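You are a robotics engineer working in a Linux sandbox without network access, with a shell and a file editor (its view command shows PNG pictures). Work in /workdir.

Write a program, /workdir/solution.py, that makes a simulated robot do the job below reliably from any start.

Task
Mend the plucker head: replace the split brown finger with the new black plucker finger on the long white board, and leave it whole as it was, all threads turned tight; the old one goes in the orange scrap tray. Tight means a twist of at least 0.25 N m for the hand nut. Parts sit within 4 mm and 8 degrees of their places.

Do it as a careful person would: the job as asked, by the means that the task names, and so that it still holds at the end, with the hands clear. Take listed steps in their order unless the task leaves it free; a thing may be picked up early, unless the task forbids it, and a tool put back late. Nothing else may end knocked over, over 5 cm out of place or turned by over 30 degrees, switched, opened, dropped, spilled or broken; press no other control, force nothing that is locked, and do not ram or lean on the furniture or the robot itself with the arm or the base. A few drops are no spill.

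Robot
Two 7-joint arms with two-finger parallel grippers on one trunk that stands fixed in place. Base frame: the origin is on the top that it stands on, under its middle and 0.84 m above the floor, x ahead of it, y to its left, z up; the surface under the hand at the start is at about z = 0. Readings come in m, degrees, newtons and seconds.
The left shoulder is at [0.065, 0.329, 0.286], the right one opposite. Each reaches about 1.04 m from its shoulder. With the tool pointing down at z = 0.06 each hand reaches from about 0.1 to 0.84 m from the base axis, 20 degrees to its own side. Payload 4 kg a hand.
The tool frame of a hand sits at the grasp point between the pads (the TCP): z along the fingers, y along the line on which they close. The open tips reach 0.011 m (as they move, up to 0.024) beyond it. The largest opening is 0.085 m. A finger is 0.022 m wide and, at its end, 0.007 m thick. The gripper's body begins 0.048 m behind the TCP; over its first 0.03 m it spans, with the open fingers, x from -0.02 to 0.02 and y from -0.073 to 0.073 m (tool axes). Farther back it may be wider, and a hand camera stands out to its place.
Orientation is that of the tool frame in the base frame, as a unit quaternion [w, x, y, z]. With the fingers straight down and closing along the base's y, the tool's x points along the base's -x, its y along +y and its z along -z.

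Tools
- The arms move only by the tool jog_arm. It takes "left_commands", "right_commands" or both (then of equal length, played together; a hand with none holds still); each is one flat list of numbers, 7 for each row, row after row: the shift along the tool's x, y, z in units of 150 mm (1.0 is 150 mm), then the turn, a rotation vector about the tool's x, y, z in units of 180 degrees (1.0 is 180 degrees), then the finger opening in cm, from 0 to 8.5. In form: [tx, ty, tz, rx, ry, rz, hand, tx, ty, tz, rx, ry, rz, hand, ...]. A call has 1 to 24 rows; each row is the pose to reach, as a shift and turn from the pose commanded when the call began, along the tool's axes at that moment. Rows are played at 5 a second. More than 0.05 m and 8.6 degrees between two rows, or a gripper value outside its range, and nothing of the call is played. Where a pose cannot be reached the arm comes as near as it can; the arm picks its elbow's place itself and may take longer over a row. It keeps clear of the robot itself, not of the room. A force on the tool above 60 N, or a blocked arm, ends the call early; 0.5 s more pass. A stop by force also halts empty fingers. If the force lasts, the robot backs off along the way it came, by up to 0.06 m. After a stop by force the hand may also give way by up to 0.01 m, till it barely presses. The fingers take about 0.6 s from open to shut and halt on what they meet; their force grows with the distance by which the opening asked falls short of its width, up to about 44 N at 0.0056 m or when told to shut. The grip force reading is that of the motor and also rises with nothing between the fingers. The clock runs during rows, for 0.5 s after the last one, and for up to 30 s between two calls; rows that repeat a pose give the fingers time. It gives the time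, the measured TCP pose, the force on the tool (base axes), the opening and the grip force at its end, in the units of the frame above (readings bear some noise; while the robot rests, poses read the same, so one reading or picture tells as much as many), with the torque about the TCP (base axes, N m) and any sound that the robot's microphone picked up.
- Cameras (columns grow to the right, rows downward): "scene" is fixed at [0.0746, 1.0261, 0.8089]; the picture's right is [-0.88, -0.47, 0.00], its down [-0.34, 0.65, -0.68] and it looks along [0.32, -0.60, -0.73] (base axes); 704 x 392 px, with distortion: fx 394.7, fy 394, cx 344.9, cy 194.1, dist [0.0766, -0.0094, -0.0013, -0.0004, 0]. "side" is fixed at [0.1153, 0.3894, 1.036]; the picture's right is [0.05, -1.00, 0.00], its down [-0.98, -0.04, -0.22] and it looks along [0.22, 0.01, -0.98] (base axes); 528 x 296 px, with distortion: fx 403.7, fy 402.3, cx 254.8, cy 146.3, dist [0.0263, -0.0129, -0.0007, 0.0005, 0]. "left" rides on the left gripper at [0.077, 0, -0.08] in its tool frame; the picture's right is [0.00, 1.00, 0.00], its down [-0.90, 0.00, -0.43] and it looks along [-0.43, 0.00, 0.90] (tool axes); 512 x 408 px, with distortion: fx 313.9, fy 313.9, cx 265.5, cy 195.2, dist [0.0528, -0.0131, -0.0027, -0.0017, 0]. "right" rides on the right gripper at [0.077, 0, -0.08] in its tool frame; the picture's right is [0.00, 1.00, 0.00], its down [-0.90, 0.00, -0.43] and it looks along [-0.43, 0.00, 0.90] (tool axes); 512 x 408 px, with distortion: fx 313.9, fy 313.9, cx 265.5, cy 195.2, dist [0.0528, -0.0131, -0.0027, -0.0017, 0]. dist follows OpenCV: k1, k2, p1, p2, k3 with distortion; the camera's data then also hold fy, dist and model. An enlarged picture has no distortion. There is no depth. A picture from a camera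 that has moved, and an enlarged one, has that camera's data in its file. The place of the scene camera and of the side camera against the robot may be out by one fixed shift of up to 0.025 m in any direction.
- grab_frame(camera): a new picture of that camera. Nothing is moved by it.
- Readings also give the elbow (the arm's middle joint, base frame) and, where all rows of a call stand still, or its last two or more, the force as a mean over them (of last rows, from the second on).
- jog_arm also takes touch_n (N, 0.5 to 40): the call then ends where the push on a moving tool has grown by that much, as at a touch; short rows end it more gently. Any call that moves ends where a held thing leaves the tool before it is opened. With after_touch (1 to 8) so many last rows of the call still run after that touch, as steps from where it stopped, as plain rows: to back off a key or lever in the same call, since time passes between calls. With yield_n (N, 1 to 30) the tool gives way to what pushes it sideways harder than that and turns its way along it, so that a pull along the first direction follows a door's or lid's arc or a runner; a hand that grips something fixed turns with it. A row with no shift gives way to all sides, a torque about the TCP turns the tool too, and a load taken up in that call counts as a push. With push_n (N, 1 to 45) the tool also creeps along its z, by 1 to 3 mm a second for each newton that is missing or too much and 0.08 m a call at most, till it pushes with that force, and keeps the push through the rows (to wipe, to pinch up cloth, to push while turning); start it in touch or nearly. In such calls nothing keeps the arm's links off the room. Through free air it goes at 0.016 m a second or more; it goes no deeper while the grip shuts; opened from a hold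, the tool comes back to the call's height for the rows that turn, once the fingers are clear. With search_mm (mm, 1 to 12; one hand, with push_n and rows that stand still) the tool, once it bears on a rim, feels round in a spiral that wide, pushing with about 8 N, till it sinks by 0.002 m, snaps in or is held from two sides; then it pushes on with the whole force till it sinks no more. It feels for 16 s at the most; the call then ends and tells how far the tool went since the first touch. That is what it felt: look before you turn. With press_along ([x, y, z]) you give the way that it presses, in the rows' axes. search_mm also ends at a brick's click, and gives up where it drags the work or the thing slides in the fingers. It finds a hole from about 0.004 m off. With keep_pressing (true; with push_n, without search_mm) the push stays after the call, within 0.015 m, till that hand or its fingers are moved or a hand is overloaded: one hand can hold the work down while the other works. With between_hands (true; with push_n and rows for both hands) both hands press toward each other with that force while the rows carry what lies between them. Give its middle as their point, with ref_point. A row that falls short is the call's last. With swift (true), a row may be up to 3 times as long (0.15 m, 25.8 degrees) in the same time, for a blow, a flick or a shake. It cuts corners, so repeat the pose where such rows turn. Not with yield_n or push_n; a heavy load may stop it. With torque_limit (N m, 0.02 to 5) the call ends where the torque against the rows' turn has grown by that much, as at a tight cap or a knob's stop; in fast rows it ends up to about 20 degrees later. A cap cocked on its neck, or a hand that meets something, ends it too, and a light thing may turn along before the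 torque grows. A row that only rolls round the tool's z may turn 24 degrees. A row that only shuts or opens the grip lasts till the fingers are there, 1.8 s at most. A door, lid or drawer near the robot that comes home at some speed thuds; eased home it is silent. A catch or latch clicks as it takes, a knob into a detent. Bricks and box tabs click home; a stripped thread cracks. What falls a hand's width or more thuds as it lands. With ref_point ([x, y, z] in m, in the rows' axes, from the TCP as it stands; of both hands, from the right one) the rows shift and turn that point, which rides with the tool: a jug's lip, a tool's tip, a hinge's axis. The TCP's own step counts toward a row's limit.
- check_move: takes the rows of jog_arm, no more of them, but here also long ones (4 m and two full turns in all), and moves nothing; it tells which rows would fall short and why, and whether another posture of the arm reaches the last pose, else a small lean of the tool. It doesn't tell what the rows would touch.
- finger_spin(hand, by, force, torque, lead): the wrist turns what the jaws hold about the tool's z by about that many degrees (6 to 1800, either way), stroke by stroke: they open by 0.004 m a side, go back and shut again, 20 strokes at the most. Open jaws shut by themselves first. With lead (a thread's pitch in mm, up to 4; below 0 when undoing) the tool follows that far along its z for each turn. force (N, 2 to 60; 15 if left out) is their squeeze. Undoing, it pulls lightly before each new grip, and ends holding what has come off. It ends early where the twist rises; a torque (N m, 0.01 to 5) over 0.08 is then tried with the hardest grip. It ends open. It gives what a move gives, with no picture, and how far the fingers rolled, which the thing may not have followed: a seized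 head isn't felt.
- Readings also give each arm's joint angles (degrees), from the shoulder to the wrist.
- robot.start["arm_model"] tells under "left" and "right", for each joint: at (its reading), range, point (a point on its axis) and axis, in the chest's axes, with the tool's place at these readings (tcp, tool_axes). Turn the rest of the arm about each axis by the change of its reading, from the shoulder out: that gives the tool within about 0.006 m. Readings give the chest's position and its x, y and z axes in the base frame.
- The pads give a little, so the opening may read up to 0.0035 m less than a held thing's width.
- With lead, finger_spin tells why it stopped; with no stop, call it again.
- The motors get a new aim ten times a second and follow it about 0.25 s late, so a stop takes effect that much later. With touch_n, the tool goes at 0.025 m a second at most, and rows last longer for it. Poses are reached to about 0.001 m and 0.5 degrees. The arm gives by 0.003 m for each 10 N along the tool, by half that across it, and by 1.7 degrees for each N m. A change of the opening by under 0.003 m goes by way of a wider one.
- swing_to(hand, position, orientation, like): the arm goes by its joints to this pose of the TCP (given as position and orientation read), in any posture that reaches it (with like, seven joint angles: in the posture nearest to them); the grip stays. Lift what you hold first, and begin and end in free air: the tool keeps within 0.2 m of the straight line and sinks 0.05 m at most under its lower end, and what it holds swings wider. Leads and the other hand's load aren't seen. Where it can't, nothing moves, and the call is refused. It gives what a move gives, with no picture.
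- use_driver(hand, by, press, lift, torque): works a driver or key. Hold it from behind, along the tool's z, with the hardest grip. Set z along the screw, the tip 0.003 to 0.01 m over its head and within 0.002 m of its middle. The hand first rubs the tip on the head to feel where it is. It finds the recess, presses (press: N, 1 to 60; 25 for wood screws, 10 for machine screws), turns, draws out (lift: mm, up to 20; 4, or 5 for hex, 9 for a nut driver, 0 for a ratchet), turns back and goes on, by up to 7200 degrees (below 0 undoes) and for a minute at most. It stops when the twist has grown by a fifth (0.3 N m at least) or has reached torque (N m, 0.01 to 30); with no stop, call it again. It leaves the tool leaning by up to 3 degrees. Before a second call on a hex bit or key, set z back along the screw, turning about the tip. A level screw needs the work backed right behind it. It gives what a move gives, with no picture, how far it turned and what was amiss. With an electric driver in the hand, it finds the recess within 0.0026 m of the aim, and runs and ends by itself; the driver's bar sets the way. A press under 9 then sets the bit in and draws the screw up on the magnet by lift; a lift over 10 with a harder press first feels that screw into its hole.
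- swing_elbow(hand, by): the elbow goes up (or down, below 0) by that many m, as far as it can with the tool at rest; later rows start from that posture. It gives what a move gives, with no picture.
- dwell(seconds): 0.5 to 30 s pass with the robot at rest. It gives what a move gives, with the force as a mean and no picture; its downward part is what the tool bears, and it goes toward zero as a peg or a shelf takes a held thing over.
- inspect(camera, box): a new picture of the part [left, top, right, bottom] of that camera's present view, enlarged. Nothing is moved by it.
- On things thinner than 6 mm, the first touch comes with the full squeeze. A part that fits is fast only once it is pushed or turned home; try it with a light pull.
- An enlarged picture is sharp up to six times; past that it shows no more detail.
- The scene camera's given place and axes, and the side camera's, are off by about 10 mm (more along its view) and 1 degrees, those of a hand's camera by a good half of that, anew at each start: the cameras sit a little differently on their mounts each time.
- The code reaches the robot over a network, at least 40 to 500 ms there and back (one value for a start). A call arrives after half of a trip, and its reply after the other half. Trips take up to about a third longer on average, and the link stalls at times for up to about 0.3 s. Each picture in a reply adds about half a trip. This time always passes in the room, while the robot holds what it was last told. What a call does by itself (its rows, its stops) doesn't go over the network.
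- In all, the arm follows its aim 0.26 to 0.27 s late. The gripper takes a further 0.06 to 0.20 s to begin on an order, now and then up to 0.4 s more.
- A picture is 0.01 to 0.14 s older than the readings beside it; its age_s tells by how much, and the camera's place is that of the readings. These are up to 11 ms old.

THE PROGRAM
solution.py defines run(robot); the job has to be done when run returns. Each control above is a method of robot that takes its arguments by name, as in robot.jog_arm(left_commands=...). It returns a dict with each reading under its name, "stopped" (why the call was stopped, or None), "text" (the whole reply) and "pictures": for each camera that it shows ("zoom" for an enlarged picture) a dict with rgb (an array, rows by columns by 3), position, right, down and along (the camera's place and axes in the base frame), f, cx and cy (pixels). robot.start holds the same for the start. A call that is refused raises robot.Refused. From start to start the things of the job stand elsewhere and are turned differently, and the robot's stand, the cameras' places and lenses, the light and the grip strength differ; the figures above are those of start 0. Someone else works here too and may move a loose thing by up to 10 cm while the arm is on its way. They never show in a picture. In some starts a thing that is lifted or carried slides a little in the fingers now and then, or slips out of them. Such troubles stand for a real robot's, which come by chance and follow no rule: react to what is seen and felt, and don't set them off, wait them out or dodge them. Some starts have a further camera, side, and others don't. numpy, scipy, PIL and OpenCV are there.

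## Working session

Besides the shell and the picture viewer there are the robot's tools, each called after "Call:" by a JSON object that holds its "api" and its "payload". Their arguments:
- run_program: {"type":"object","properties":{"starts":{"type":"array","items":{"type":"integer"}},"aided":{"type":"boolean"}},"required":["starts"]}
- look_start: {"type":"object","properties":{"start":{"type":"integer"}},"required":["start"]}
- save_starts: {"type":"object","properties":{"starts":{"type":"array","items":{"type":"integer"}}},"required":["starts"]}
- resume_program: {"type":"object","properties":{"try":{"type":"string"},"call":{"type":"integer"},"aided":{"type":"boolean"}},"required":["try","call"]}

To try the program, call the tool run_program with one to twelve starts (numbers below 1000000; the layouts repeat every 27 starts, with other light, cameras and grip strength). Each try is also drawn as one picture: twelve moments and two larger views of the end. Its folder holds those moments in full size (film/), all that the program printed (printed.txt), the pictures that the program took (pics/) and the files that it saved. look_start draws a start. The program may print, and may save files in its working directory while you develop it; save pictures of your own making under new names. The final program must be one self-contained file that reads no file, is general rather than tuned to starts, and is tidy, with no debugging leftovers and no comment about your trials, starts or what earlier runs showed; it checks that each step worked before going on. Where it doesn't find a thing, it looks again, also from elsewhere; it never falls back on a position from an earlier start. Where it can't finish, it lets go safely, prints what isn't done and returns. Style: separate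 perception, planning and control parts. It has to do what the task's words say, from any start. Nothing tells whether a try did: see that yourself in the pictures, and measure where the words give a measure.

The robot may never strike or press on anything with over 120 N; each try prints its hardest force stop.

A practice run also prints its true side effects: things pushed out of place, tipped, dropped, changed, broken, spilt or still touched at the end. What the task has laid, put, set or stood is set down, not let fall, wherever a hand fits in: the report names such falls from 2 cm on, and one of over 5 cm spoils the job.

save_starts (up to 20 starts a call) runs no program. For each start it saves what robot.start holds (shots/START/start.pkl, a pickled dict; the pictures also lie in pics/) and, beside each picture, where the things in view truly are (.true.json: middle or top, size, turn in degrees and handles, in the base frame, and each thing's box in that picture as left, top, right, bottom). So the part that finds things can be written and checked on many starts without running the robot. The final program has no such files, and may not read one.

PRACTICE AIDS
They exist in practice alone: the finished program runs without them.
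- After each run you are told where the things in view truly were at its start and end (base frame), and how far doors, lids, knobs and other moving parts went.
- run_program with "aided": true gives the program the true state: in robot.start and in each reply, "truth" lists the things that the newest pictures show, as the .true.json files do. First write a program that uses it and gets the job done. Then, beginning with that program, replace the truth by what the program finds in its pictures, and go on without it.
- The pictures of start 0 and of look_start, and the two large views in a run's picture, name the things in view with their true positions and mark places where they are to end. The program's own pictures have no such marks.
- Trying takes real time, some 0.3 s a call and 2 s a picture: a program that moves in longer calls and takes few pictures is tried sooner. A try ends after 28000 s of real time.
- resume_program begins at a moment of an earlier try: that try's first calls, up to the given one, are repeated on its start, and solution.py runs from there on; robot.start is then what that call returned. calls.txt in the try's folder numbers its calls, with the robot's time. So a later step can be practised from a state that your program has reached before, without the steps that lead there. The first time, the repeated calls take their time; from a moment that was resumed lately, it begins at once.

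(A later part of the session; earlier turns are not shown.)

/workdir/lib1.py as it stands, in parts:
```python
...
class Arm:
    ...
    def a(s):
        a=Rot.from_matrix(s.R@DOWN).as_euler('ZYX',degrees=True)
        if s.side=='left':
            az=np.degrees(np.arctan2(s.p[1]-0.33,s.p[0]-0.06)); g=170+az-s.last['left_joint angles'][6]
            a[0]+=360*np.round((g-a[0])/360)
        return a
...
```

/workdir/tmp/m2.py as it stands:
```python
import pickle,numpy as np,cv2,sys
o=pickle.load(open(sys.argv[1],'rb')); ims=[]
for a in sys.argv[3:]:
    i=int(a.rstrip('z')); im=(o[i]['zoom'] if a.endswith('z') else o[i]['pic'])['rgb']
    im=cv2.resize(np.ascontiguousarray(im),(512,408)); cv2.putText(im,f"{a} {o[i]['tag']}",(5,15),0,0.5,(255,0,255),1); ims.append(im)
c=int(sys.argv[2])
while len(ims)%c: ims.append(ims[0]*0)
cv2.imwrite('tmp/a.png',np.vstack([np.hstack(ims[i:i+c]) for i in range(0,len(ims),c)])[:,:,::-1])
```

```bash
cd /workdir; python3 - <<'E'
import pickle
o=pickle.load(open('runs/012_start15/out.pkl','rb'))
import numpy as np
np.set_printoptions(suppress=True,precision=3)
for i,d in enumerate(o): print(i,d['tag'],d['p'],d.get('w'),'zoom' if d.get('zoom') is not None else '')
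print(o[5]['truth'])
print({k:v for k,v in o[5]['pic'].items() if k!='rgb'})
s=pickle.load(open('shots/15/start.pkl','rb'))
print({k:v for k,v in s.items() if k not in('pictures','text','arm_model')})
print(s['arm_model']['left'])
E
python3 tmp/m2.py runs/012_start15/out.pkl 4 0 1 2 3 4 5 7z 8 10 11 12 14; cat runs/012_start15/log.txt | cut -c1-230 | head -40
```

```text
0 survey [0.32 0.4  0.24] 0.0852 
1 survey [0.3   0.331 0.279] 0.0852 
2 nut pre [0.369 0.33  0.147] 0.0552 
3 nut held [0.33 0.4  0.16] 0.042 zoom
4 nut held [0.299 0.168 0.05 ] 0.042 
5 nut down [0.3   0.172 0.151] 0.055 
6 plate pre [0.37  0.33  0.151] 0.0454 
7 plate held [0.37  0.332 0.155] 0.0342 
8 plate held [0.333 0.576 0.061] 0.0342 
9 plate down [0.335 0.575 0.15 ] 0.0453 
10 bare [0.331 0.331 0.199] 0.0453 
11 brown pre [0.309 0.356 0.139] 0.0354 zoom
12 brown held [0.307 0.357 0.174] 0.0169 zoom
13 tray [0.337 0.768 0.175] 0.0169 
14 brown down [0.341 0.77  0.159] 0.0299 
15 survey [0.302 0.331 0.239] 0.0299 
16 spare pre [0.234 0.344 0.156] 0.035 zoom
17 spare held [0.234 0.344 0.175] 0.0171 zoom
18 over socket [0.316 0.354 0.103] 0.0171 zoom
19 in socket [0.314 0.355 0.08 ] 0.0171 
20 inserted [0.313 0.353 0.169] 0.0298 
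21 plate pre [0.334 0.574 0.169] 0.045 
22 plate held [0.333 0.576 0.159] 0.0341 
23 plate over [0.37  0.329 0.158] 0.0341 
24 plate over [0.369 0.33  0.148] 0.0341 
25 plate on [0.37  0.33  0.085] 0.0341 
26 plate on [0.368 0.332 0.17 ] 0.0452 
27 nut pre [0.298 0.17  0.149] 0.0553 
28 nut held [0.299 0.169 0.151] 0.042 
29 nut over [0.369 0.333 0.14 ] 0.042 zoom
30 nut over [0.37  0.328 0.136] 0.042 
31 nut on [0.37  0.33  0.131] 0.042 
32 end [0.32 0.33 0.25] 0.0548 
[{'name': 'black plucker finger', 'centre': [0.396, 0.267, 0.064], 'size': [0.026, 0.026, 0.07], 'yaw': -90.0, 'tilt': 0, 'foot_top_z': [0.029, 0.099]}, {'name': 'black plucker finger', 'centre': [0.433, 0.304, 0.064], 'size': [0.026, 0.026, 0.07], 'yaw': -90.0, 'tilt': 0, 'foot_top_z': [0.029, 0.099]}, {'name': 'black plucker finger', 'centre': [0.433, 0.356, 0.064], 'size': [0.026, 0.026, 0.07], 'yaw': -90.0, 'tilt': 0, 'foot_top_z': [0.029, 0.099]}, {'name': 'black plucker finger', 'centre': [0.396, 0.393, 0.064], 'size': [0.026, 0.026, 0.07], 'yaw': -90.0, 'tilt': 0, 'foot_top_z': [0.029, 0.099]}, {'name': 'black plucker finger', 'centre': [0.344, 0.393, 0.064], 'size': [0.026, 0.026, 0.07], 'yaw': -90.0, 'tilt': 0, 'foot_top_z': [0.029, 0.099]}, {'name': 'black plucker finger', 'centre': [0.228, 0.343, 0.049], 'size': [0.026, 0.026, 0.07], 'yaw': -10.0, 'tilt': 0, 'foot_top_z': [0.014, 0.084]}, {'name': 'black plucker finger', 'centre': [0.307, 0.304, 0.064], 'size': [0.026, 0.026, 0.07], 'yaw': -90.0, 'tilt': 0, 'foot_top_z': [0.029, 0.099]}, {'name': 'black plucker finger', 'centre': [0.344, 0.267, 0.064], 'size': [0.026, 0.026, 0.07], 'yaw': -90.0, 'tilt': 0, 'foot_top_z': [0.029, 0.099]}, {'name': 'finger plate', 'centre': [0.37, 0.33, 0.069], 'size': [0.184, 0.184, 0.04], 'yaw': -90.0, 'tilt': 0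, 'foot_top_z': [0.049, 0.089]}, {'name': 'hand nut', 'centre': [0.3, 0.169, 0.025], 'size': [0.042, 0.04, 0.022], 'yaw': 57.0, 'tilt': 0, 'foot_top_z': [0.014, 0.036]}, {'name': 'split brown finger', 'centre': [0.307, 0.356, 0.064], 'size': [0.026, 0.026, 0.07], 'yaw': -90.0, 'tilt': 0, 'foot_top_z': [0.029, 0.099]}, {'name': 'plucker scrap', 'top': [0.34, 0.77, 0.018], 'size': [0.164, 0.124], 'yaw': -90.0}, {'name': 'plucker hub', 'centre': [0.37, 0.33, 0.061], 'size': [0.19, 0.19, 0.093], 'yaw': -90.0, 'tilt': 0, 'foot_top_z': [0.014, 0.107]}, {'name': 'tomato', 'centre': [0.27, -0.18, 0.029], 'size': [0.066, 0.066, 0.05], 'yaw': 0.0, 'tilt': 0, 'foot_top_z': [0.004, 0.054]}, {'name': 'steel pan', 'centre': [0.32, -0.27, 0.05], 'size': [0.325, 0.265, 0.1], 'yaw': -90.0, 'tilt': 0, 'foot_top_z': [0.0, 0.1]}, {'name': 'tomato', 'centre': [0.36, -0.19, 0.03], 'size': [0.066, 0.066, 0.051], 'yaw': 40.0, 'tilt': 0, 'foot_top_z': [0.004, 0.056]}]
{'position': array([0.364, 0.129, 0.232]), 'right': array([-0.553, -0.833, -0.   ]), 'down': array([-0.751,  0.499,  0.432]), 'along': array([-0.36 ,  0.239, -0.902]), 'f': 313.9, 'cx': 265.5, 'cy': 195.2, 'fy': 313.9, 'dist': array([ 0.053, -0.013, -0.003, -0.002,  0.   ]), 'model': 'radial', 'age_s': 0.11}
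{'stopped': None, 't': 0.0, 'left_position': [0.3492, 0.5416, 0.3703], 'left_orientation': [0.0, 0.0, 1.0, 0.0], 'left_ft_force': [-0.3, -0.1, -0.2], 'left_moment': [0.0, -0.01, 0.0], 'left_gripper_width': 0.0852, 'left_finger_force': 0.0, 'left_joint angles': [-20.5, 5.9, 18.2, 88.8, -1.8, 85.6, -141.3], 'left_elbow': [0.0973, 0.3521, 0.7048], 'right_position': [0.3761, 0.0119, 0.2741], 'right_orientation': [0.0, 0.0, 1.0, 0.0], 'right_ft_force': [-0.3, 0.7, 0.3], 'right_moment': [-0.02, -0.01, -0.01], 'right_gripper_width': 0.0851, 'right_finger_force': 0.1, 'right_joint angles': [47.1, 23.0, 0.0, 83.6, 0.0, 73.4, 132.9], 'right_elbow': [0.1754, -0.2127, 0.6741], 'chest position': [-0.0001, -0.0001, 0.286], 'chest axes': [[1.0, 0.0, 0.0], [0.0, 1.0, 0.0], [0.0, 0.0, 1.0]]}
{'at': [-20.47, 5.91, 18.17, 88.8, -1.85, 85.59, -141.32], 'range': [[-175.0, 175.0], [-126.0, 126.0], [-175.0, 175.0], [2.0, 145.0], [-175.0, 175.0], [-117.0, 117.0], [-175.0, 175.0]], 'point': [[0.06, 0.33, -0.1283], [0.0581, 0.335, 0.0], [0.0762, 0.3486, 0.2093], [0.1005, 0.3512, 0.4184], [0.2666, 0.4761, 0.4021], [0.3492, 0.542, 0.394], [0.3493, 0.5418, 0.2265]], 'axis': [[0.0, 0.0, -1.0], [-0.3497, 0.9369, 0.0], [0.0965, 0.036, 0.9947], [-0.6228, 0.7817, 0.0321], [0.7783, 0.6232, -0.0769], [-0.6251, 0.7806, 0.0], [0.0, 0.0, -1.0]], 'slides': [False, False, False, False, False, False, False], 'tcp': [0.3493, 0.5418, 0.0845], 'tool_axes': [[-1.0, -0.0001, 0.0], [-0.0001, 1.0, 0.0], [0.0, 0.0, -1.0]]}
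go [ 0.3  -0.2   0.34] [0. 0.]  | t 1.8 p [0.2997, -0.1993, 0.3387] e [-0.3  0.7 -1.3] ea [-0.  -0.1  0.3] F [-0.1  0.1  0.7] M [0.0, -0.02, 0.01] w 0.0851 gf 0.1 J [33, -5, 4, 105, 0, 79, 151]  
swing_to  | t 14.9 p [0.3201, 0.4003, 0.2402] e [0. 0. 0.] ea [0. 0. 0.] F [ 0.6  0.1 -0.2] M [-0.01, -0.01, -0.01] w 0.0852 gf 0.2 J [-15, 0, 0, 120, 0, 60, 105]  
   shot 0 survey []
go [0.3  0.33 0.28] [180.   0.]  | t 18.0 p [0.3005, 0.3314, 0.2794] e [ 0.5  1.4 -0.6] ea [ 0.1  0.  -0.1] F [ 0.6 -0.7 -0.7] M [0.05, 0.02, 0.03] w 0.0852 gf 0.1 J [-14, -7, -11, 118, -1, 68, 2]  
   shot 1 survey [('r finger', [0.228, 0.343, 0.049], -11.0, 0)]
go [0.37 0.33 0.15] [180.   0.]  | t 19.5 p [0.3693, 0.3295, 0.1472] e [-0.7 -0.5 -2.8] ea [ 0.  -0.3 -0.1] F [-0.5 -0.6 -0.6] M [-0.02, -0.02, 0.02] w 0.0552 gf 0.1 J [-10, 14, -12, 124, 4, 41, -5]  
   shot 2 nut pre [('hand nut', [0.37, 0.33, 0.1], -90.0, 0)]
go [0.37  0.33  0.113] [180.   0.]  | t 20.6 p [0.3691, 0.3303, 0.1109] e [-0.9  0.3 -2.1] ea [ 0.1 -0.2 -0.1] F [ 0.2 -0.1  0.2] M [-0.01, -0.02, 0.03] w 0.0552 gf 0.0 J [-9, 19, -11, 127, 6, 33, -7]  
finger_spin {'by': -1800, 'lead': -1.5, 'force': 25} | t 84.0 p [0.3697, 0.3297, 0.115] e [0. 0. 0.] ea [0. 0. 0.] F [0.3 0.2 0. ] M [0.03, -0.01, -0.03] w 0.0611 gf 0.0 J [55, 46, 88, 129, -54, 62, -175]  fingers rolled: -780.0 /
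    {'name': 'hand nut', 'centre': [0.37, 0.33, 0.103], 'size': [0.042, 0.04, 0.022], 'yaw': -30.0, 'tilt': 0, 'foot_top_z': [0.092, 0.114]} {'name': 'plucker hub', 'centre': [0.37, 0.33, 0.061], 'size': [0.19, 0.19, 0.093], 'yaw'
finger_spin {'by': -1800, 'lead': -1.5, 'force': 25} | t 155.0 p [0.3697, 0.3293, 0.1186] e [0. 0. 0.] ea [0. 0. 0.] F [-0.   0.1  0.1] M [-0.03, 0.0, 0.0] w 0.0615 gf 0.1 J [56, 47, 90, 128, -53, 65, -175]  fingers rolled: -720.0
    {'name': 'hand nut', 'centre': [0.37, 0.33, 0.106], 'size': [0.042, 0.04, 0.022], 'yaw': -31.0, 'tilt': 0, 'foot_top_z': [0.095, 0.117]} {'name': 'plucker hub', 'centre': [0.37, 0.33, 0.061], 'size': [0.19, 0.19, 0.093], 'yaw'
finger_spin {'by': -1800, 'lead': -1.5, 'force': 25} | t 224.9 p [0.3696, 0.3296, 0.1269] e [0. 0. 0.] ea [0. 0. 0.] F [0.2 0.2 0.4] M [0.0, 0.01, -0.01] w 0.042 gf 41.5 J [57, 53, 97, 127, -55, 72, -172] it has come off its threa
    {'name': 'hand nut', 'centre': [0.37, 0.33, 0.115], 'size': [0.042, 0.04, 0.022], 'yaw': -30.0, 'tilt': 1, 'foot_top_z': [0.103, 0.126]} {'name': 'plucker hub', 'centre': [0.37, 0.33, 0.061], 'size': [0.19, 0.19, 0.093], 'yaw'
go [0.37 0.33 0.15] [419.7   0. ]  | t 225.7 p [0.3698, 0.3298, 0.1498] e [-0.2 -0.2 -0.2] ea [ 0.  -0.2  0.3] F [-0.8  1.4 -0.6] M [-0.05, 0.01, 0.02] w 0.042 gf 41.4 J [58, 53, 102, 126, -53, 77, -171]  
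go [0.33 0.4  0.16] [200.   0.]  | t 233.0 p [0.3302, 0.3999, 0.1602] e [ 0.2 -0.1  0.2] ea [0.  0.1 0.1] F [-1.3  0.1 -0.6] M [0.0, 0.02, 0.0] w 0.042 gf 41.9 J [28, 11, 50, 129, -12, 43, 10]  
swing_elbow {'by': 0.3} | t 233.9 p [0.3302, 0.3999, 0.1601] e [0. 0. 0.] ea [0. 0. 0.] F [ 0.6  0.3 -0.7] M [0.0, 0.01, -0.02] w 0.042 gf 41.3 J [28, 11, 50, 129, -12, 43, 10]  
elbow | t 233.9 p [0.3302, 0.3999, 0.1601] e [ 0.2 -0.1  0.1] ea [0.1 0.1 0.1] F [ 0.6  0.3 -0.7] M [0.0, 0.01, -0.02] w 0.042 gf 41.3 J [28, 11, 50, 129, -12, 43, 10]  
   shot 3 nut held [('hand nut', [0.33, 0.4, 0.148], 110.0, 1)]
go [0.3  0.17 0.15] [146.3   0. ]  | t 237.1 p [0.3003, 0.1695, 0.1474] e [ 0.3 -0.5 -2.6] ea [ 0.1 -0.1 -0.1] F [0.  0.2 0.4] M [-0.01, 0.01, -0.01] w 0.042 gf 41.6 J [57, 12, 28, 128, -8, 40, 10]  
go [0.3  0.17 0.05] [146.3   0. ]  | t 239.1 p [0.2986, 0.1678, 0.0504] e [-1.4 -2.2  0.4] ea [ 0.1 -0.1 -0.1] F [-0.6  0.2 -0.6] M [0.02, 0.01, 0.0] w 0.042 gf 41.8 J [46, 27, 16, 135, -23, 19, 23]  
   shot 4 nut held [('hand nut', [0.298, 0.168, 0.038], 57.0, 1)]
go [0.3  0.17 0.03] [146.3   0. ] {'touch_n': 3} | t 240.9 p [0.3007, 0.169, 0.0374] e [0. 0. 0.] ea [ 0.1 -0.1 -0.1] F [-0.5  0.5  0.5] M [-0.04, -0.04, 0.05] w 0.042 gf 41.9 J [44, 30, 14, 135, -24, 16, 25] stopped in row 6 (lef
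hand 5.5  | t 241.9 p [0.3008, 0.169, 0.0373] e [ 0.1  0.  -0.1] ea [ 0.1 -0.1 -0.1] F [-0.3 -0.1 -0.1] M [-0.01, 0.02, -0.03] w 0.055 gf 0.1 J [44, 30, 14, 135, -24, 16, 25]  
go [0.3  0.17 0.15] [146.3   0. ]  | t 243.1 p [0.3005, 0.1719, 0.1512] e [0.5 1.9 1.2] ea [0.1 0.  0. ] F [-0.1  0.   0.1] M [0.02, 0.0, 0.0] w 0.055 gf 0.0 J [57, 11, 28, 128, -8, 41, 10]  
   shot 5 nut down [('hand nut', [0.3, 0.169, 0.025], 57.0, 0)]
go [0.37 0.33 0.15] [180.   0.]  | t 244.8 p [0.3695, 0.3302, 0.1513] e [-0.5  0.2  1.3] ea [0.2 0.2 0.1] F [-0.1  0.5  0.2] M [0.0, 0.03, -0.02] w 0.0454 gf 0.1 J [33, 15, 41, 125, -15, 43, 17]  
swing_elbow {'by': 0.3} | t 246.7 p [0.3699, 0.3298, 0.1515] e [0. 0. 0.] ea [0. 0. 0.] F [-0.4  0.1  0.7] M [-0.01, 0.04, 0.0] w 0.0454 gf 0.0 J [7, 13, 9, 124, -3, 41, 3]  
elbow | t 246.7 p [0.3699, 0.3298, 0.1515] e [-0.1 -0.2  1.5] ea [-0.   0.2 -0.1] F [-0.4  0.1  0.7] M [-0.01, 0.04, 0.0] w 0.0454 gf 0.0 J [7, 13, 9, 124, -3, 41, 3]  
   shot 6 plate pre [('er plate', [0.37, 0.33, 0.069], -90.0, 0), ('cker hub', [0.37, 0.33, 0.061], -90.0, 0)]
go [0.37  0.33  0.086] [180.   0.]  | t 248.4 p [0.3699, 0.3315, 0.0864] e [-0.1  1.5  0.4] ea [-0.   0.1 -0.1] F [-0.6 -0.3  0.2] M [0.01, -0.03, -0.05] w 0.0454 gf 0.0 J [5, 22, 7, 129, -6, 27, 6]  
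hand 0  | t 249.9 p [0.3702, 0.3308, 0.0869] e [0.2 0.8 0.9] ea [-0.   0.1 -0.1] F [-0.6 -1.5  0.6] M [-0.01, -0.07, 0.01] w 0.0342 gf 41.8 J [5, 22, 7, 129, -6, 28, 6]  
go [0.37  0.33  0.155] [180.   0.]  | t 251.3 p [0.3696, 0.3315, 0.1553] e [-0.4  1.5  0.3] ea [-0.   0.2 -0.1] F [-0.1  0.1 -1.7] M [0.0, 0.0, -0.04] w 0.0342 gf 41.7 J [7, 13, 9, 124, -2, 42, 3]  
   shot 7 plate held [('er plate', [0.37, 0.331, 0.137], -90.0, 0), ('cker hub', [0.37, 0.33, 0.061], -90.0, 0)]
go [0.335 0.575 0.155] [225.   0.]  | t 253.6 p [0.3325, 0.5764, 0.1546] e [-2.5  1.4 -0.4] ea [-0.1 -0.  -0.3] F [ 0.4 -0.4 -1.9] M [0.01, 0.02, -0.01] w 0.0342 gf 41.1 J [-22, 20, 25, 115, -11, 47, 9]  
go [0.335 0.575 0.06 ] [225.   0.]  | t 254.7 p [0.3331, 0.5762, 0.0609] e [-1.9  1.2  0.9] ea [-0.1 -0.  -0.3] F [-0.1  0.2 -1.4] M [-0.03, 0.01, 0.01] w 0.0342 gf 41.7 J [-27, 31, 19, 120, -19, 30, 16]  
   shot 8 plate held [('er plate', [0.333, 0.576, 0.043], -45.0, 0)]
go [0.335 0.575 0.04 ] [225.   0.] {'touch_n': 4} | t 256.2 p [0.3342, 0.5754, 0.0519] e [0. 0. 0.] ea [-0.2 -0.  -0.3] F [-0.3 -0.4 -0.5] M [-0.08, -0.08, -0.04] w 0.0342 gf 41.8 J [-28, 33, 18, 121, -20, 28, 17] stopped in row 4
hand 4.5  | t 257.4 p [0.3342, 0.5756, 0.0518] e [ 0.   0.2 -0.1] ea [-0.2 -0.  -0.3] F [-0.1  0.  -0.1] M [0.01, 0.0, -0.05] w 0.0453 gf 0.0 J [-28, 33, 18, 121, -20, 28, 17]  
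go [0.335 0.575 0.15 ] [225.   0.]  | t 258.6 p [0.3353, 0.5748, 0.1499] e [ 0.3 -0.2 -0.1] ea [-0.1  0.  -0.1] F [-0.4  0.5 -0.3] M [-0.02, -0.07, -0.01] w 0.0453 gf 0.1 J [-22, 20, 25, 115, -12, 46, 9]  Traceback (most recent call last):
  File "/workdir/tmp/m2.py", line 4, in <module>
    i=int(a.rstrip('z')); im=(o[i]['zoom'] if a.endswith('z') else o[i]['pic'])['rgb']
                              ~~~~^^^^^^^^
KeyError: 'zoom'
```

View /workdir/tmp/a.png

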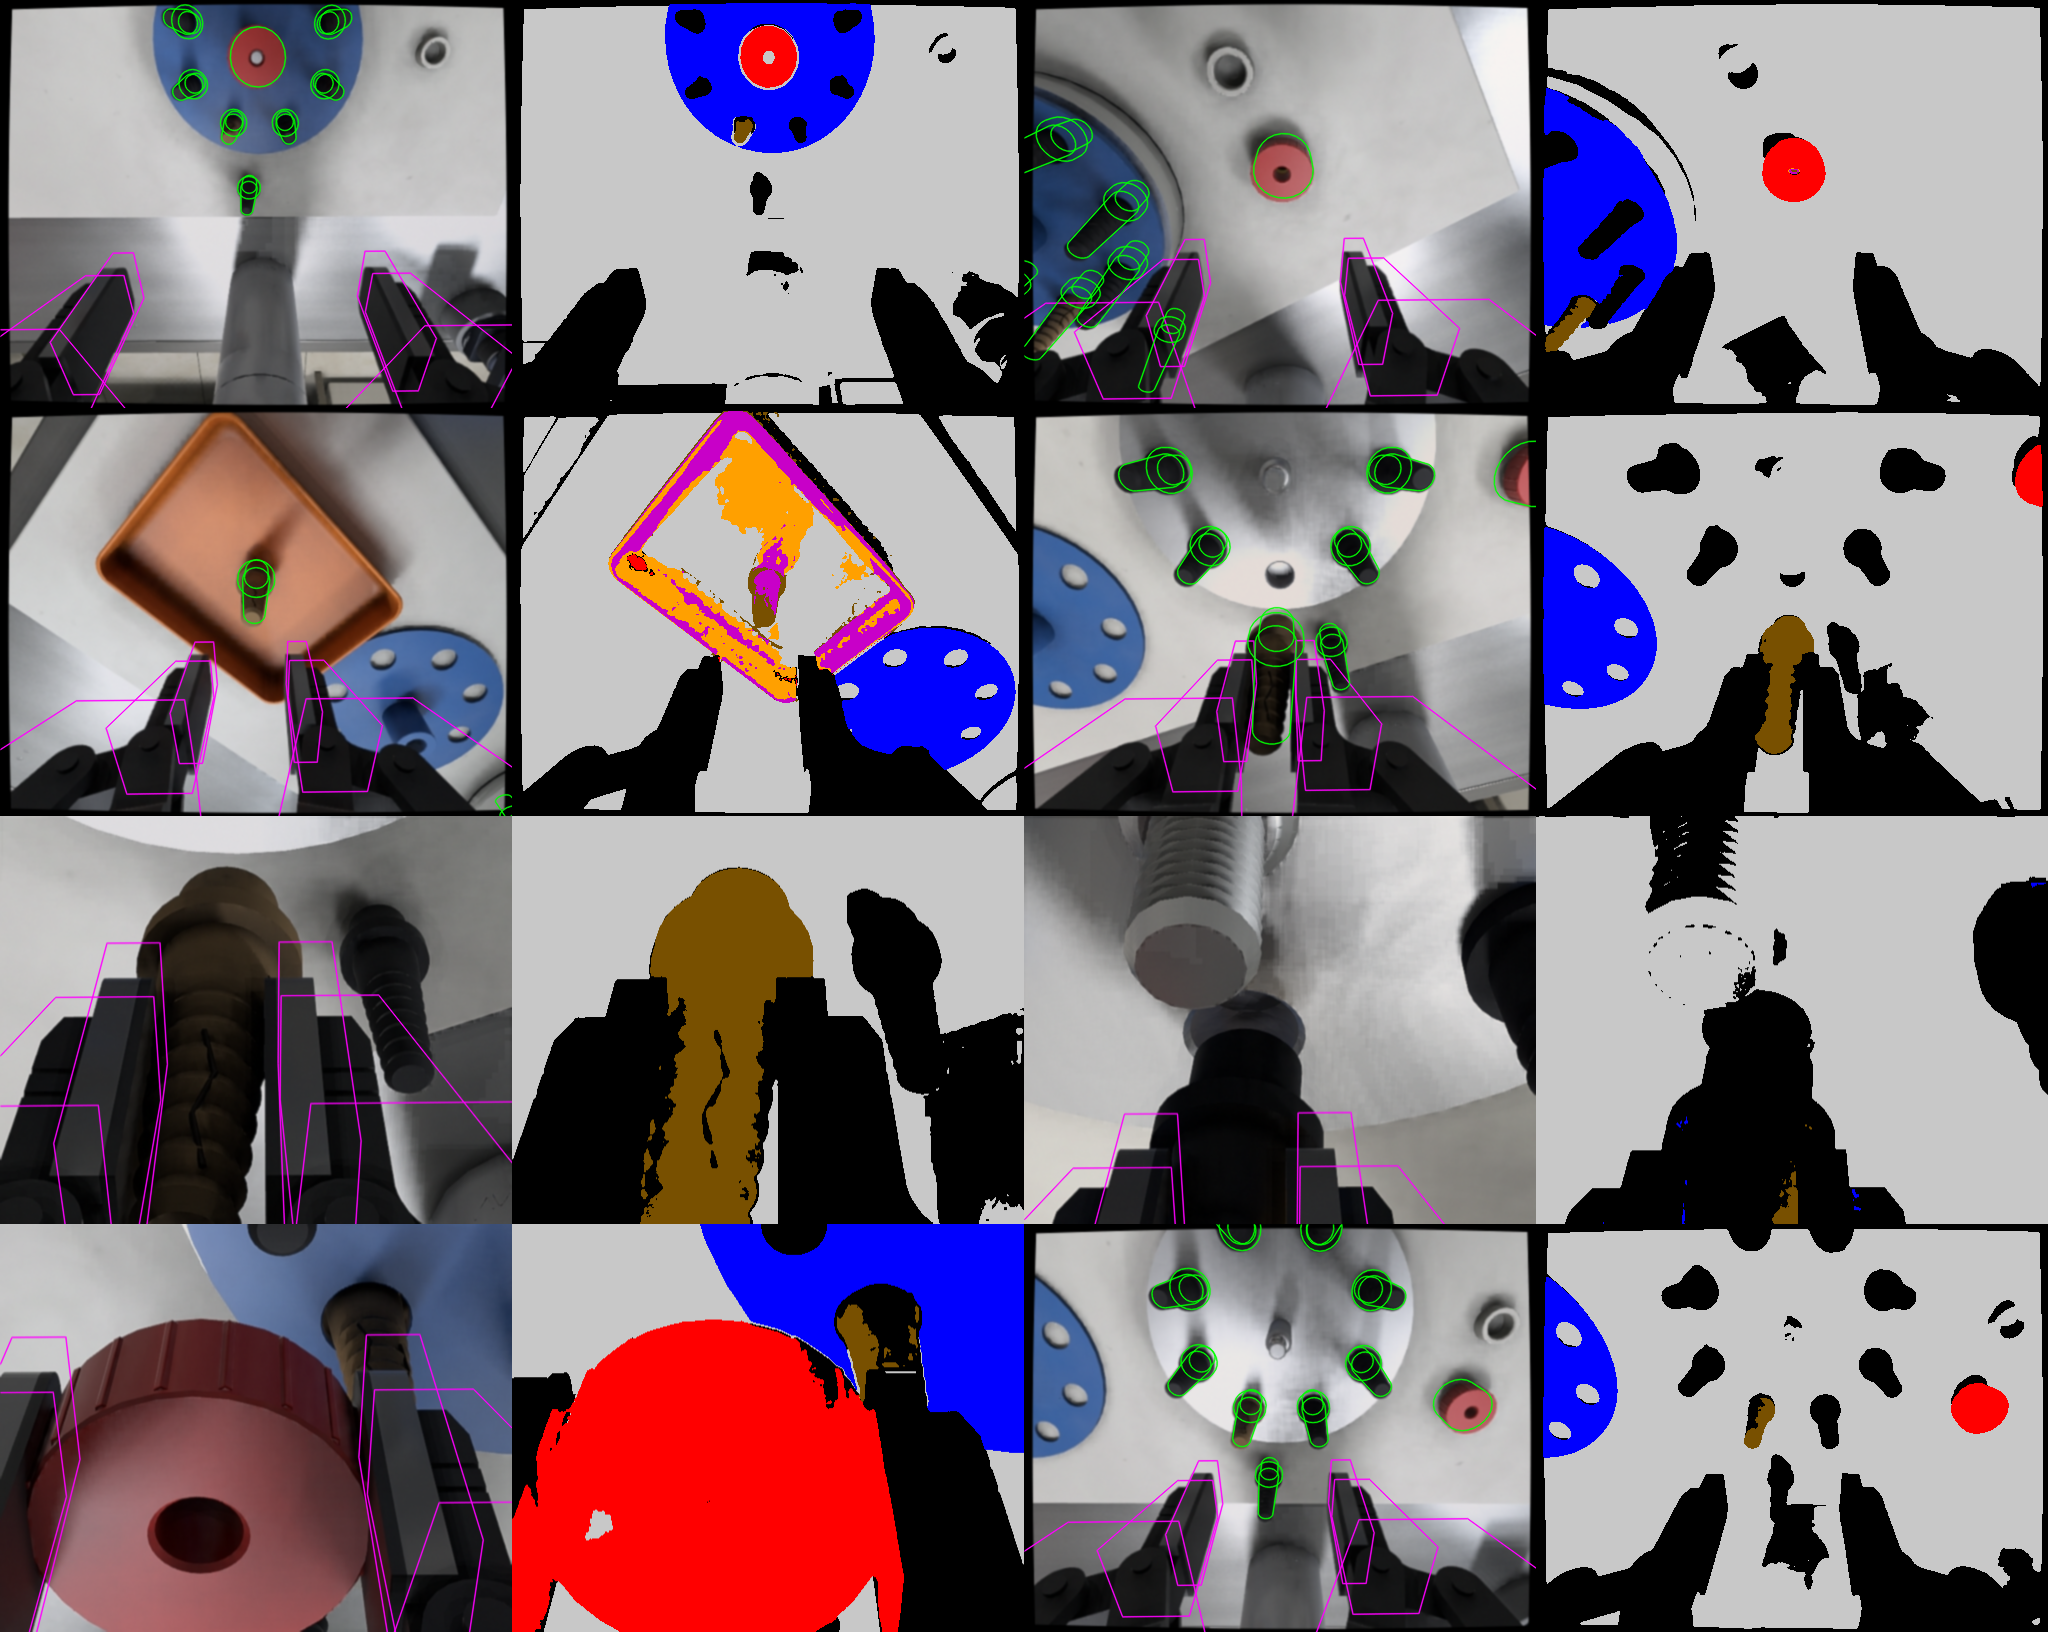

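```bash
cd /workdir; python3 - <<'E'
import cv2,numpy as np,glob
ims=[]
for s in (11,18,19,1):
    f=sorted(glob.glob(f'shots/{s}/pics/*.png')); print(f)
    row=[]
    for k in ('scene','left'):
        im=cv2.imread([x for x in f if k in x][0]); row.append(cv2.resize(im,(int(im.shape[1]*480/im.shape[0]),480)))
    ims.append(cv2.resize(np.hstack(row),(1464,480)))
cv2.imwrite('tmp/a.png',np.vstack(ims))
E
sed -n 40,200p runs/012_start15/log.txt | cut -c1-210 | head -50
```

```text
['shots/11/pics/000_left.png', 'shots/11/pics/000_right.png', 'shots/11/pics/000_scene.png', 'shots/11/pics/000_side.png']
['shots/18/pics/000_left.png', 'shots/18/pics/000_right.png', 'shots/18/pics/000_scene.png', 'shots/18/pics/000_side.png']
['shots/19/pics/000_left.png', 'shots/19/pics/000_right.png', 'shots/19/pics/000_scene.png', 'shots/19/pics/000_side.png']
['shots/1/pics/000_left.png', 'shots/1/pics/000_right.png', 'shots/1/pics/000_scene.png', 'shots/1/pics/000_side.png']
go [0.335 0.575 0.15 ] [225.   0.]  | t 258.6 p [0.3353, 0.5748, 0.1499] e [ 0.3 -0.2 -0.1] ea [-0.1  0.  -0.1] F [-0.4  0.5 -0.3] M [-0.02, -0.07, -0.01] w 0.0453 gf 0.1 J [-22, 20, 25, 115, -12, 46, 9]  
   shot 9 plate down [('er plate', [0.334, 0.576, 0.034], -45.0, 0)]
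go [0.33 0.33 0.2 ] [180.   0.]  | t 261.5 p [0.3311, 0.3306, 0.1985] e [ 1.1  0.6 -1.5] ea [ 0.5 -0.1 -0.1] F [ 0.4  0.6 -0.8] M [0.01, 0.0, -0.01] w 0.0453 gf 0.0 J [5, 3, 6, 125, 0, 51, 0]  
   shot 10 bare [('cker hub', [0.37, 0.33, 0.061], -90.0, 0), ('n finger', [0.307, 0.356, 0.064], -90.0, 0)]
go [0.307 0.356 0.14 ] [157.5   0. ]  | t 262.8 p [0.309, 0.3558, 0.1391] e [ 2.  -0.2 -0.9] ea [ 0.  -0.2 -0.2] F [-0.2  0.9 -0.1] M [-0.01, 0.02, 0.01] w 0.0354 gf 0.1 J [0, 8, 6, 135, -1, 36, 30]  
   shot 11 brown pre [('n finger', [0.307, 0.356, 0.064], -90.0, 0)]
go [0.307 0.356 0.088] [157.5   0. ]  | t 264.4 p [0.307, 0.3571, 0.0869] e [ 0.   1.1 -1.1] ea [0.1 0.  0. ] F [ 0.5 -0.6 -0.4] M [0.01, 0.01, 0.01] w 0.0354 gf 0.0 J [-2, 17, 5, 139, -4, 22, 33]  
hand 0  | t 265.4 p [0.3071, 0.3571, 0.087] e [ 0.1  1.1 -1. ] ea [ 0.1  0.1 -0. ] F [-0.   0.   0.4] M [-0.01, 0.01, 0.05] w 0.0169 gf 42.3 J [-2, 17, 5, 139, -4, 22, 33]  
go [0.307 0.356 0.175] [157.5   0. ]  | t 267.0 p [0.3066, 0.357, 0.1741] e [-0.4  1.  -0.9] ea [ 0.1  0.1 -0. ] F [-0.5  0.2 -0.4] M [0.04, -0.01, -0.01] w 0.0169 gf 42.2 J [0, 3, 6, 131, 0, 44, 29]  
   shot 12 brown held [('n finger', [0.307, 0.357, 0.151], -91.0, 2)]
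go [0.34  0.77  0.175] [225.   0.]  | t 270.8 p [0.3374, 0.7679, 0.175] e [-2.6 -2.1  0. ] ea [ 0.1  0.1 -0.2] F [ 0.6 -0.5 -0.6] M [0.0, -0.02, 0.0] w 0.0169 gf 42.2 J [-39, 36, 31, 84, -19, 64, 28]  
   shot 13 tray [('n finger', [0.338, 0.768, 0.152], -23.0, 2), ('er scrap', None, -90.0, None)]
go [0.34  0.77  0.088] [225.   0.]  | t 272.1 p [0.3377, 0.77, 0.0886] e [-2.3  0.   0.6] ea [ 0.1  0.2 -0.2] F [ 0.  -0.4 -0.2] M [0.0, 0.0, -0.04] w 0.0169 gf 41.8 J [-41, 43, 27, 89, -23, 52, 31]  
go [0.34 0.77 0.06] [225.   0.] {'touch_n': 3} | t 273.8 p [0.3391, 0.7695, 0.0763] e [0. 0. 0.] ea [ 0.1  0.1 -0.2] F [ 0.2 -0.3  0.8] M [-0.01, 0.02, -0.01] w 0.0169 gf 41.7 J [-40, 44, 28, 89, -25, 51, 32] s
hand 3  | t 274.8 p [0.3398, 0.7704, 0.0761] e [ 0.7  0.9 -0.2] ea [ 0.1  0.1 -0.2] F [ 0.1 -0.1  0. ] M [-0.01, 0.04, 0.04] w 0.0299 gf 0.0 J [-40, 44, 28, 89, -24, 51, 32]  
go [0.34 0.77 0.16] [225.   0.]  | t 276.5 p [0.341, 0.77, 0.1587] e [ 1.   0.  -1.3] ea [ 0.1  0.2 -0.2] F [ 0.2  1.2 -0.2] M [0.05, 0.01, -0.03] w 0.0299 gf 0.0 J [-39, 38, 30, 84, -20, 62, 29]  
   shot 14 brown down [('n finger', [0.34, 0.769, 0.053], -23.0, 0), ('er scrap', None, -90.0, None)]
go [0.3  0.33 0.24] [180.   0.]  | t 280.4 p [0.302, 0.3314, 0.2394] e [ 2.   1.4 -0.6] ea [0.1 0.1 0.1] F [-0.6  0.  -0.1] M [-0.03, 0.0, 0.0] w 0.0299 gf 0.0 J [5, -4, 5, 124, 0, 60, 0]  
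   shot 15 survey [('r finger', [0.228, 0.343, 0.049], -10.0, 0), ('cker hub', [0.37, 0.33, 0.061], -90.0, 0)]
go [0.233  0.3434 0.1563] [184.4 -16.2]  | t 281.9 p [0.2338, 0.3437, 0.1557] e [ 0.8  0.3 -0.6] ea [-0.  -0.3 -0.1] F [ 0.2 -0.1 -0.3] M [0.05, -0.02, 0.0] w 0.035 gf 0.1 J [2, 9, 7, 132, 0, 54, 1]  
   shot 16 spare pre [('r finger', [0.228, 0.343, 0.049], -10.0, 0)]
go [0.233  0.3434 0.0663] [184.4 -16.2]  | t 283.8 p [0.2351, 0.3463, 0.0648] e [ 2.1  2.9 -1.5] ea [-0.  -0.3 -0.1] F [-1.1 -0.1  1.1] M [0.01, -0.01, -0.01] w 0.035 gf 0.0 J [0, 25, 6, 139, -4, 31, 5]  
hand 0  | t 285.0 p [0.235, 0.3462, 0.0651] e [ 2.   2.8 -1.2] ea [-0.1 -0.3 -0. ] F [ 0.  -0.1  0.5] M [-0.03, -0.01, -0.02] w 0.0171 gf 42.0 J [0, 25, 6, 139, -4, 31, 5]  
go [0.233  0.3434 0.1763] [184.4 -16.2]  | t 286.8 p [0.2343, 0.3444, 0.1754] e [ 1.3  1.  -0.9] ea [-0.  -0.  -0.2] F [ 0.3  0.2 -0.1] M [-0.01, -0.01, -0.02] w 0.0171 gf 41.8 J [2, 6, 7, 131, 0, 58, 1]  
   shot 17 spare held [('r finger', [0.228, 0.344, 0.16], -10.0, 4)]
rel [-0.0018 -0.      0.0166]
go [0.3128 0.3536 0.1794] [157.5 -16.2]  | t 289.3 p [0.3143, 0.3545, 0.1769] e [ 1.5  0.9 -2.5] ea [ 0.3 -0.  -0.2] F [0.3 0.1 0. ] M [0.03, -0.01, 0.0] w 0.0171 gf 41.7 J [4, 14, 3, 119, 5, 61, 17]  
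go [0.3128 0.3536 0.1044] [157.5 -16.2]  | t 290.3 p [0.3156, 0.3536, 0.1029] e [ 2.8  0.  -1.5] ea [ 0.3 -0.  -0.2] F [-0.2 -0.1  0.1] M [-0.03, -0.04, -0.01] w 0.0171 gf 41.9 J [4, 24, 3, 124, 6, 46, 16]  
   shot 18 over socket [('r finger', [0.309, 0.356, 0.087], -37.0, 4), ('cker hub', [0.37, 0.33, 0.061], -90.0, 0)]
go [0.3128 0.3536 0.0744] [157.5 -16.2] {'touch_n': 4} | t 292.8 p [0.3142, 0.3548, 0.0801] e [0. 0. 0.] ea [ 0.3 -0.  -0.2] F [-0.6  0.2 -0.2] M [0.01, 0.0, -0.01] w 0.0171 gf 41.5 J [3, 27, 3, 126, 6, 41, 15]
   shot 19 in socket [('r finger', [0.308, 0.358, 0.064], -37.0, 4), ('cker hub', [0.37, 0.33, 0.061], -90.0, 0)]
hand 3  | t 293.9 p [0.3136, 0.3556, 0.0802] e [-0.6  0.8  0.1] ea [ 0.3 -0.  -0.3] F [ 0.3 -0.2  0.7] M [0.04, -0.05, 0.02] w 0.0298 gf 0.1 J [3, 27, 3, 126, 6, 41, 15]  
go [0.3128 0.3536 0.1694] [157.5 -16.2]  | t 295.5 p [0.3128, 0.3534, 0.1687] e [-0.  -0.2 -0.7] ea [ 0.3  0.1 -0.2] F [-0.2 -0.2 -0.2] M [0.01, 0.0, 0.0] w 0.0298 gf 0.1 J [3, 15, 2, 120, 6, 59, 17]  
   shot 20 inserted [('r finger', [0.307, 0.357, 0.064], -37.0, 0), ('cker hub', [0.37, 0.33, 0.061], -90.0, 0)]
go [0.335 0.575 0.17 ] [225.   0.]  | t 299.0 p [0.3338, 0.5735, 0.1694] e [-1.2 -1.5 -0.6] ea [-0.2  0.1  0. ] F [0.5 0.1 0. ] M [-0.03, 0.01, 0.03] w 0.045 gf 0.0 J [-23, 18, 23, 113, -9, 49, 7]  
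   shot 21 plate pre [('er plate', [0.334, 0.576, 0.034], -45.0, 0)]
go [0.334 0.576 0.12 ] [225.   0.]  | t 300.1 p [0.332, 0.5732, 0.1193] e [-2.  -2.8 -0.7] ea [-0.1 -0.1 -0. ] F [ 1.4 -1.1 -0.3] M [-0.03, 0.0, 0.01] w 0.045 gf 0.0 J [-25, 23, 21, 118, -13, 40, 10]  
go [0.334 0.576 0.051] [225.   0.]  | t 301.7 p [0.3344, 0.5743, 0.0499] e [ 0.4 -1.7 -1.1] ea [-0.1  0.   0. ] F [-0.1  0.3  0. ] M [-0.01, 0.02, 0.03] w 0.045 gf 0.1 J [-30, 33, 16, 121, -19, 28, 15]  
hand 0  | t 302.9 p [0.3343, 0.5744, 0.05] e [ 0.3 -1.6 -1. ] ea [-0.1  0.   0. ] F [0.1 0.2 0.2] M [-0.16, -0.25, 0.02] w 0.0341 gf 42.6 J [-30, 33, 16, 121, -19, 28, 15]  
go [0.334 0.576 0.16 ] [225.   0.]  | t 304.8 p [0.333, 0.5759, 0.1594] e [-1.  -0.1 -0.6] ea [-0.1  0.   0. ] F [-0.3 -0.1 -2. ] M [0.01, 0.0, -0.03] w 0.0341 gf 41.8 J [-24, 19, 23, 114, -10, 47, 8]  
   shot 22 plate held [('er plate', [0.334, 0.576, 0.144], -45.0, 0)]
go [0.37 0.33 0.16] [180.   0.]  | t 307.7 p [0.3699, 0.3287, 0.1582] e [-0.1 -1.3 -1.8] ea [0.1 0.3 0. ] F [-0.3 -1.1 -1.2] M [-0.02, -0.03, 0.0] w 0.0341 gf 42.0 J [4, 12, 4, 124, -1, 43, 1]  
   shot 23 plate over [('er plate', [0.371, 0.329, 0.142], -90.0, 0), ('cker hub', [0.37, 0.33, 0.061], -90.0, 0)]
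go [0.369 0.331 0.15 ] [180.   0.]  | t 309.4 p [0.3691, 0.3296, 0.1476] e [ 0.1 -1.4 -2.4] ea [0.1 0.2 0. ] F [ 0.1 -0.3 -2.5] M [-0.02, 0.01, 0.0] w 0.0341 gf 41.6 J [3, 13, 4, 125, -1, 40, 2]  
   shot 24 plate over [('er plate', [0.37, 0.33, 0.132], -90.0, 0), ('cker hub', [0.37, 0.33, 0.061], -90.0, 0)]
go [0.369 0.331 0.08 ] [180.   0.] {'touch_n': 5} | t 313.8 p [0.3698, 0.3302, 0.085] e [0. 0. 0.] ea [0.1 0.3 0. ] F [-0.4 -0.1  0. ] M [0.07, 0.1, 0.08] w 0.0341 gf 41.6 J [2, 22, 3, 129, -3, 27, 3] stopped i
   shot 25 plate on [('er plate', [0.371, 0.33, 0.069], -90.0, 0), ('cker hub', [0.37, 0.33, 0.061], -90.0, 0), ('r finger', [0.307, 0.357, 0.064], -37.0, 0)]
hand 4.5  | t 314.9 p [0.3698, 0.3302, 0.085] e [0. 0. 0.] ea [0.1 0.3 0. ] F [-0.2  0.1  0. ] M [0.0, 0.01, 0.01] w 0.0452 gf 0.0 J [2, 22, 3, 129, -3, 27, 3]  
go [0.369 0.331 0.17 ] [180.   0.]  | t 316.5 p [0.368, 0.3315, 0.1704] e [-1.   0.5  0.4] ea [0.1 0.3 0. ] F [ 0.1  0.3 -0.7] M [0.01, 0.02, -0.02] w 0.0452 gf 0.0 J [3, 10, 4, 123, -1, 45, 2]  
   shot 26 plate on [('er plate', [0.371, 0.33, 0.069], -90.0, 0), ('cker hub', [0.37, 0.33, 0.061], -90.0, 0), ('r finger', [0.307, 0.357, 0.064], -37.0, 0)]
```

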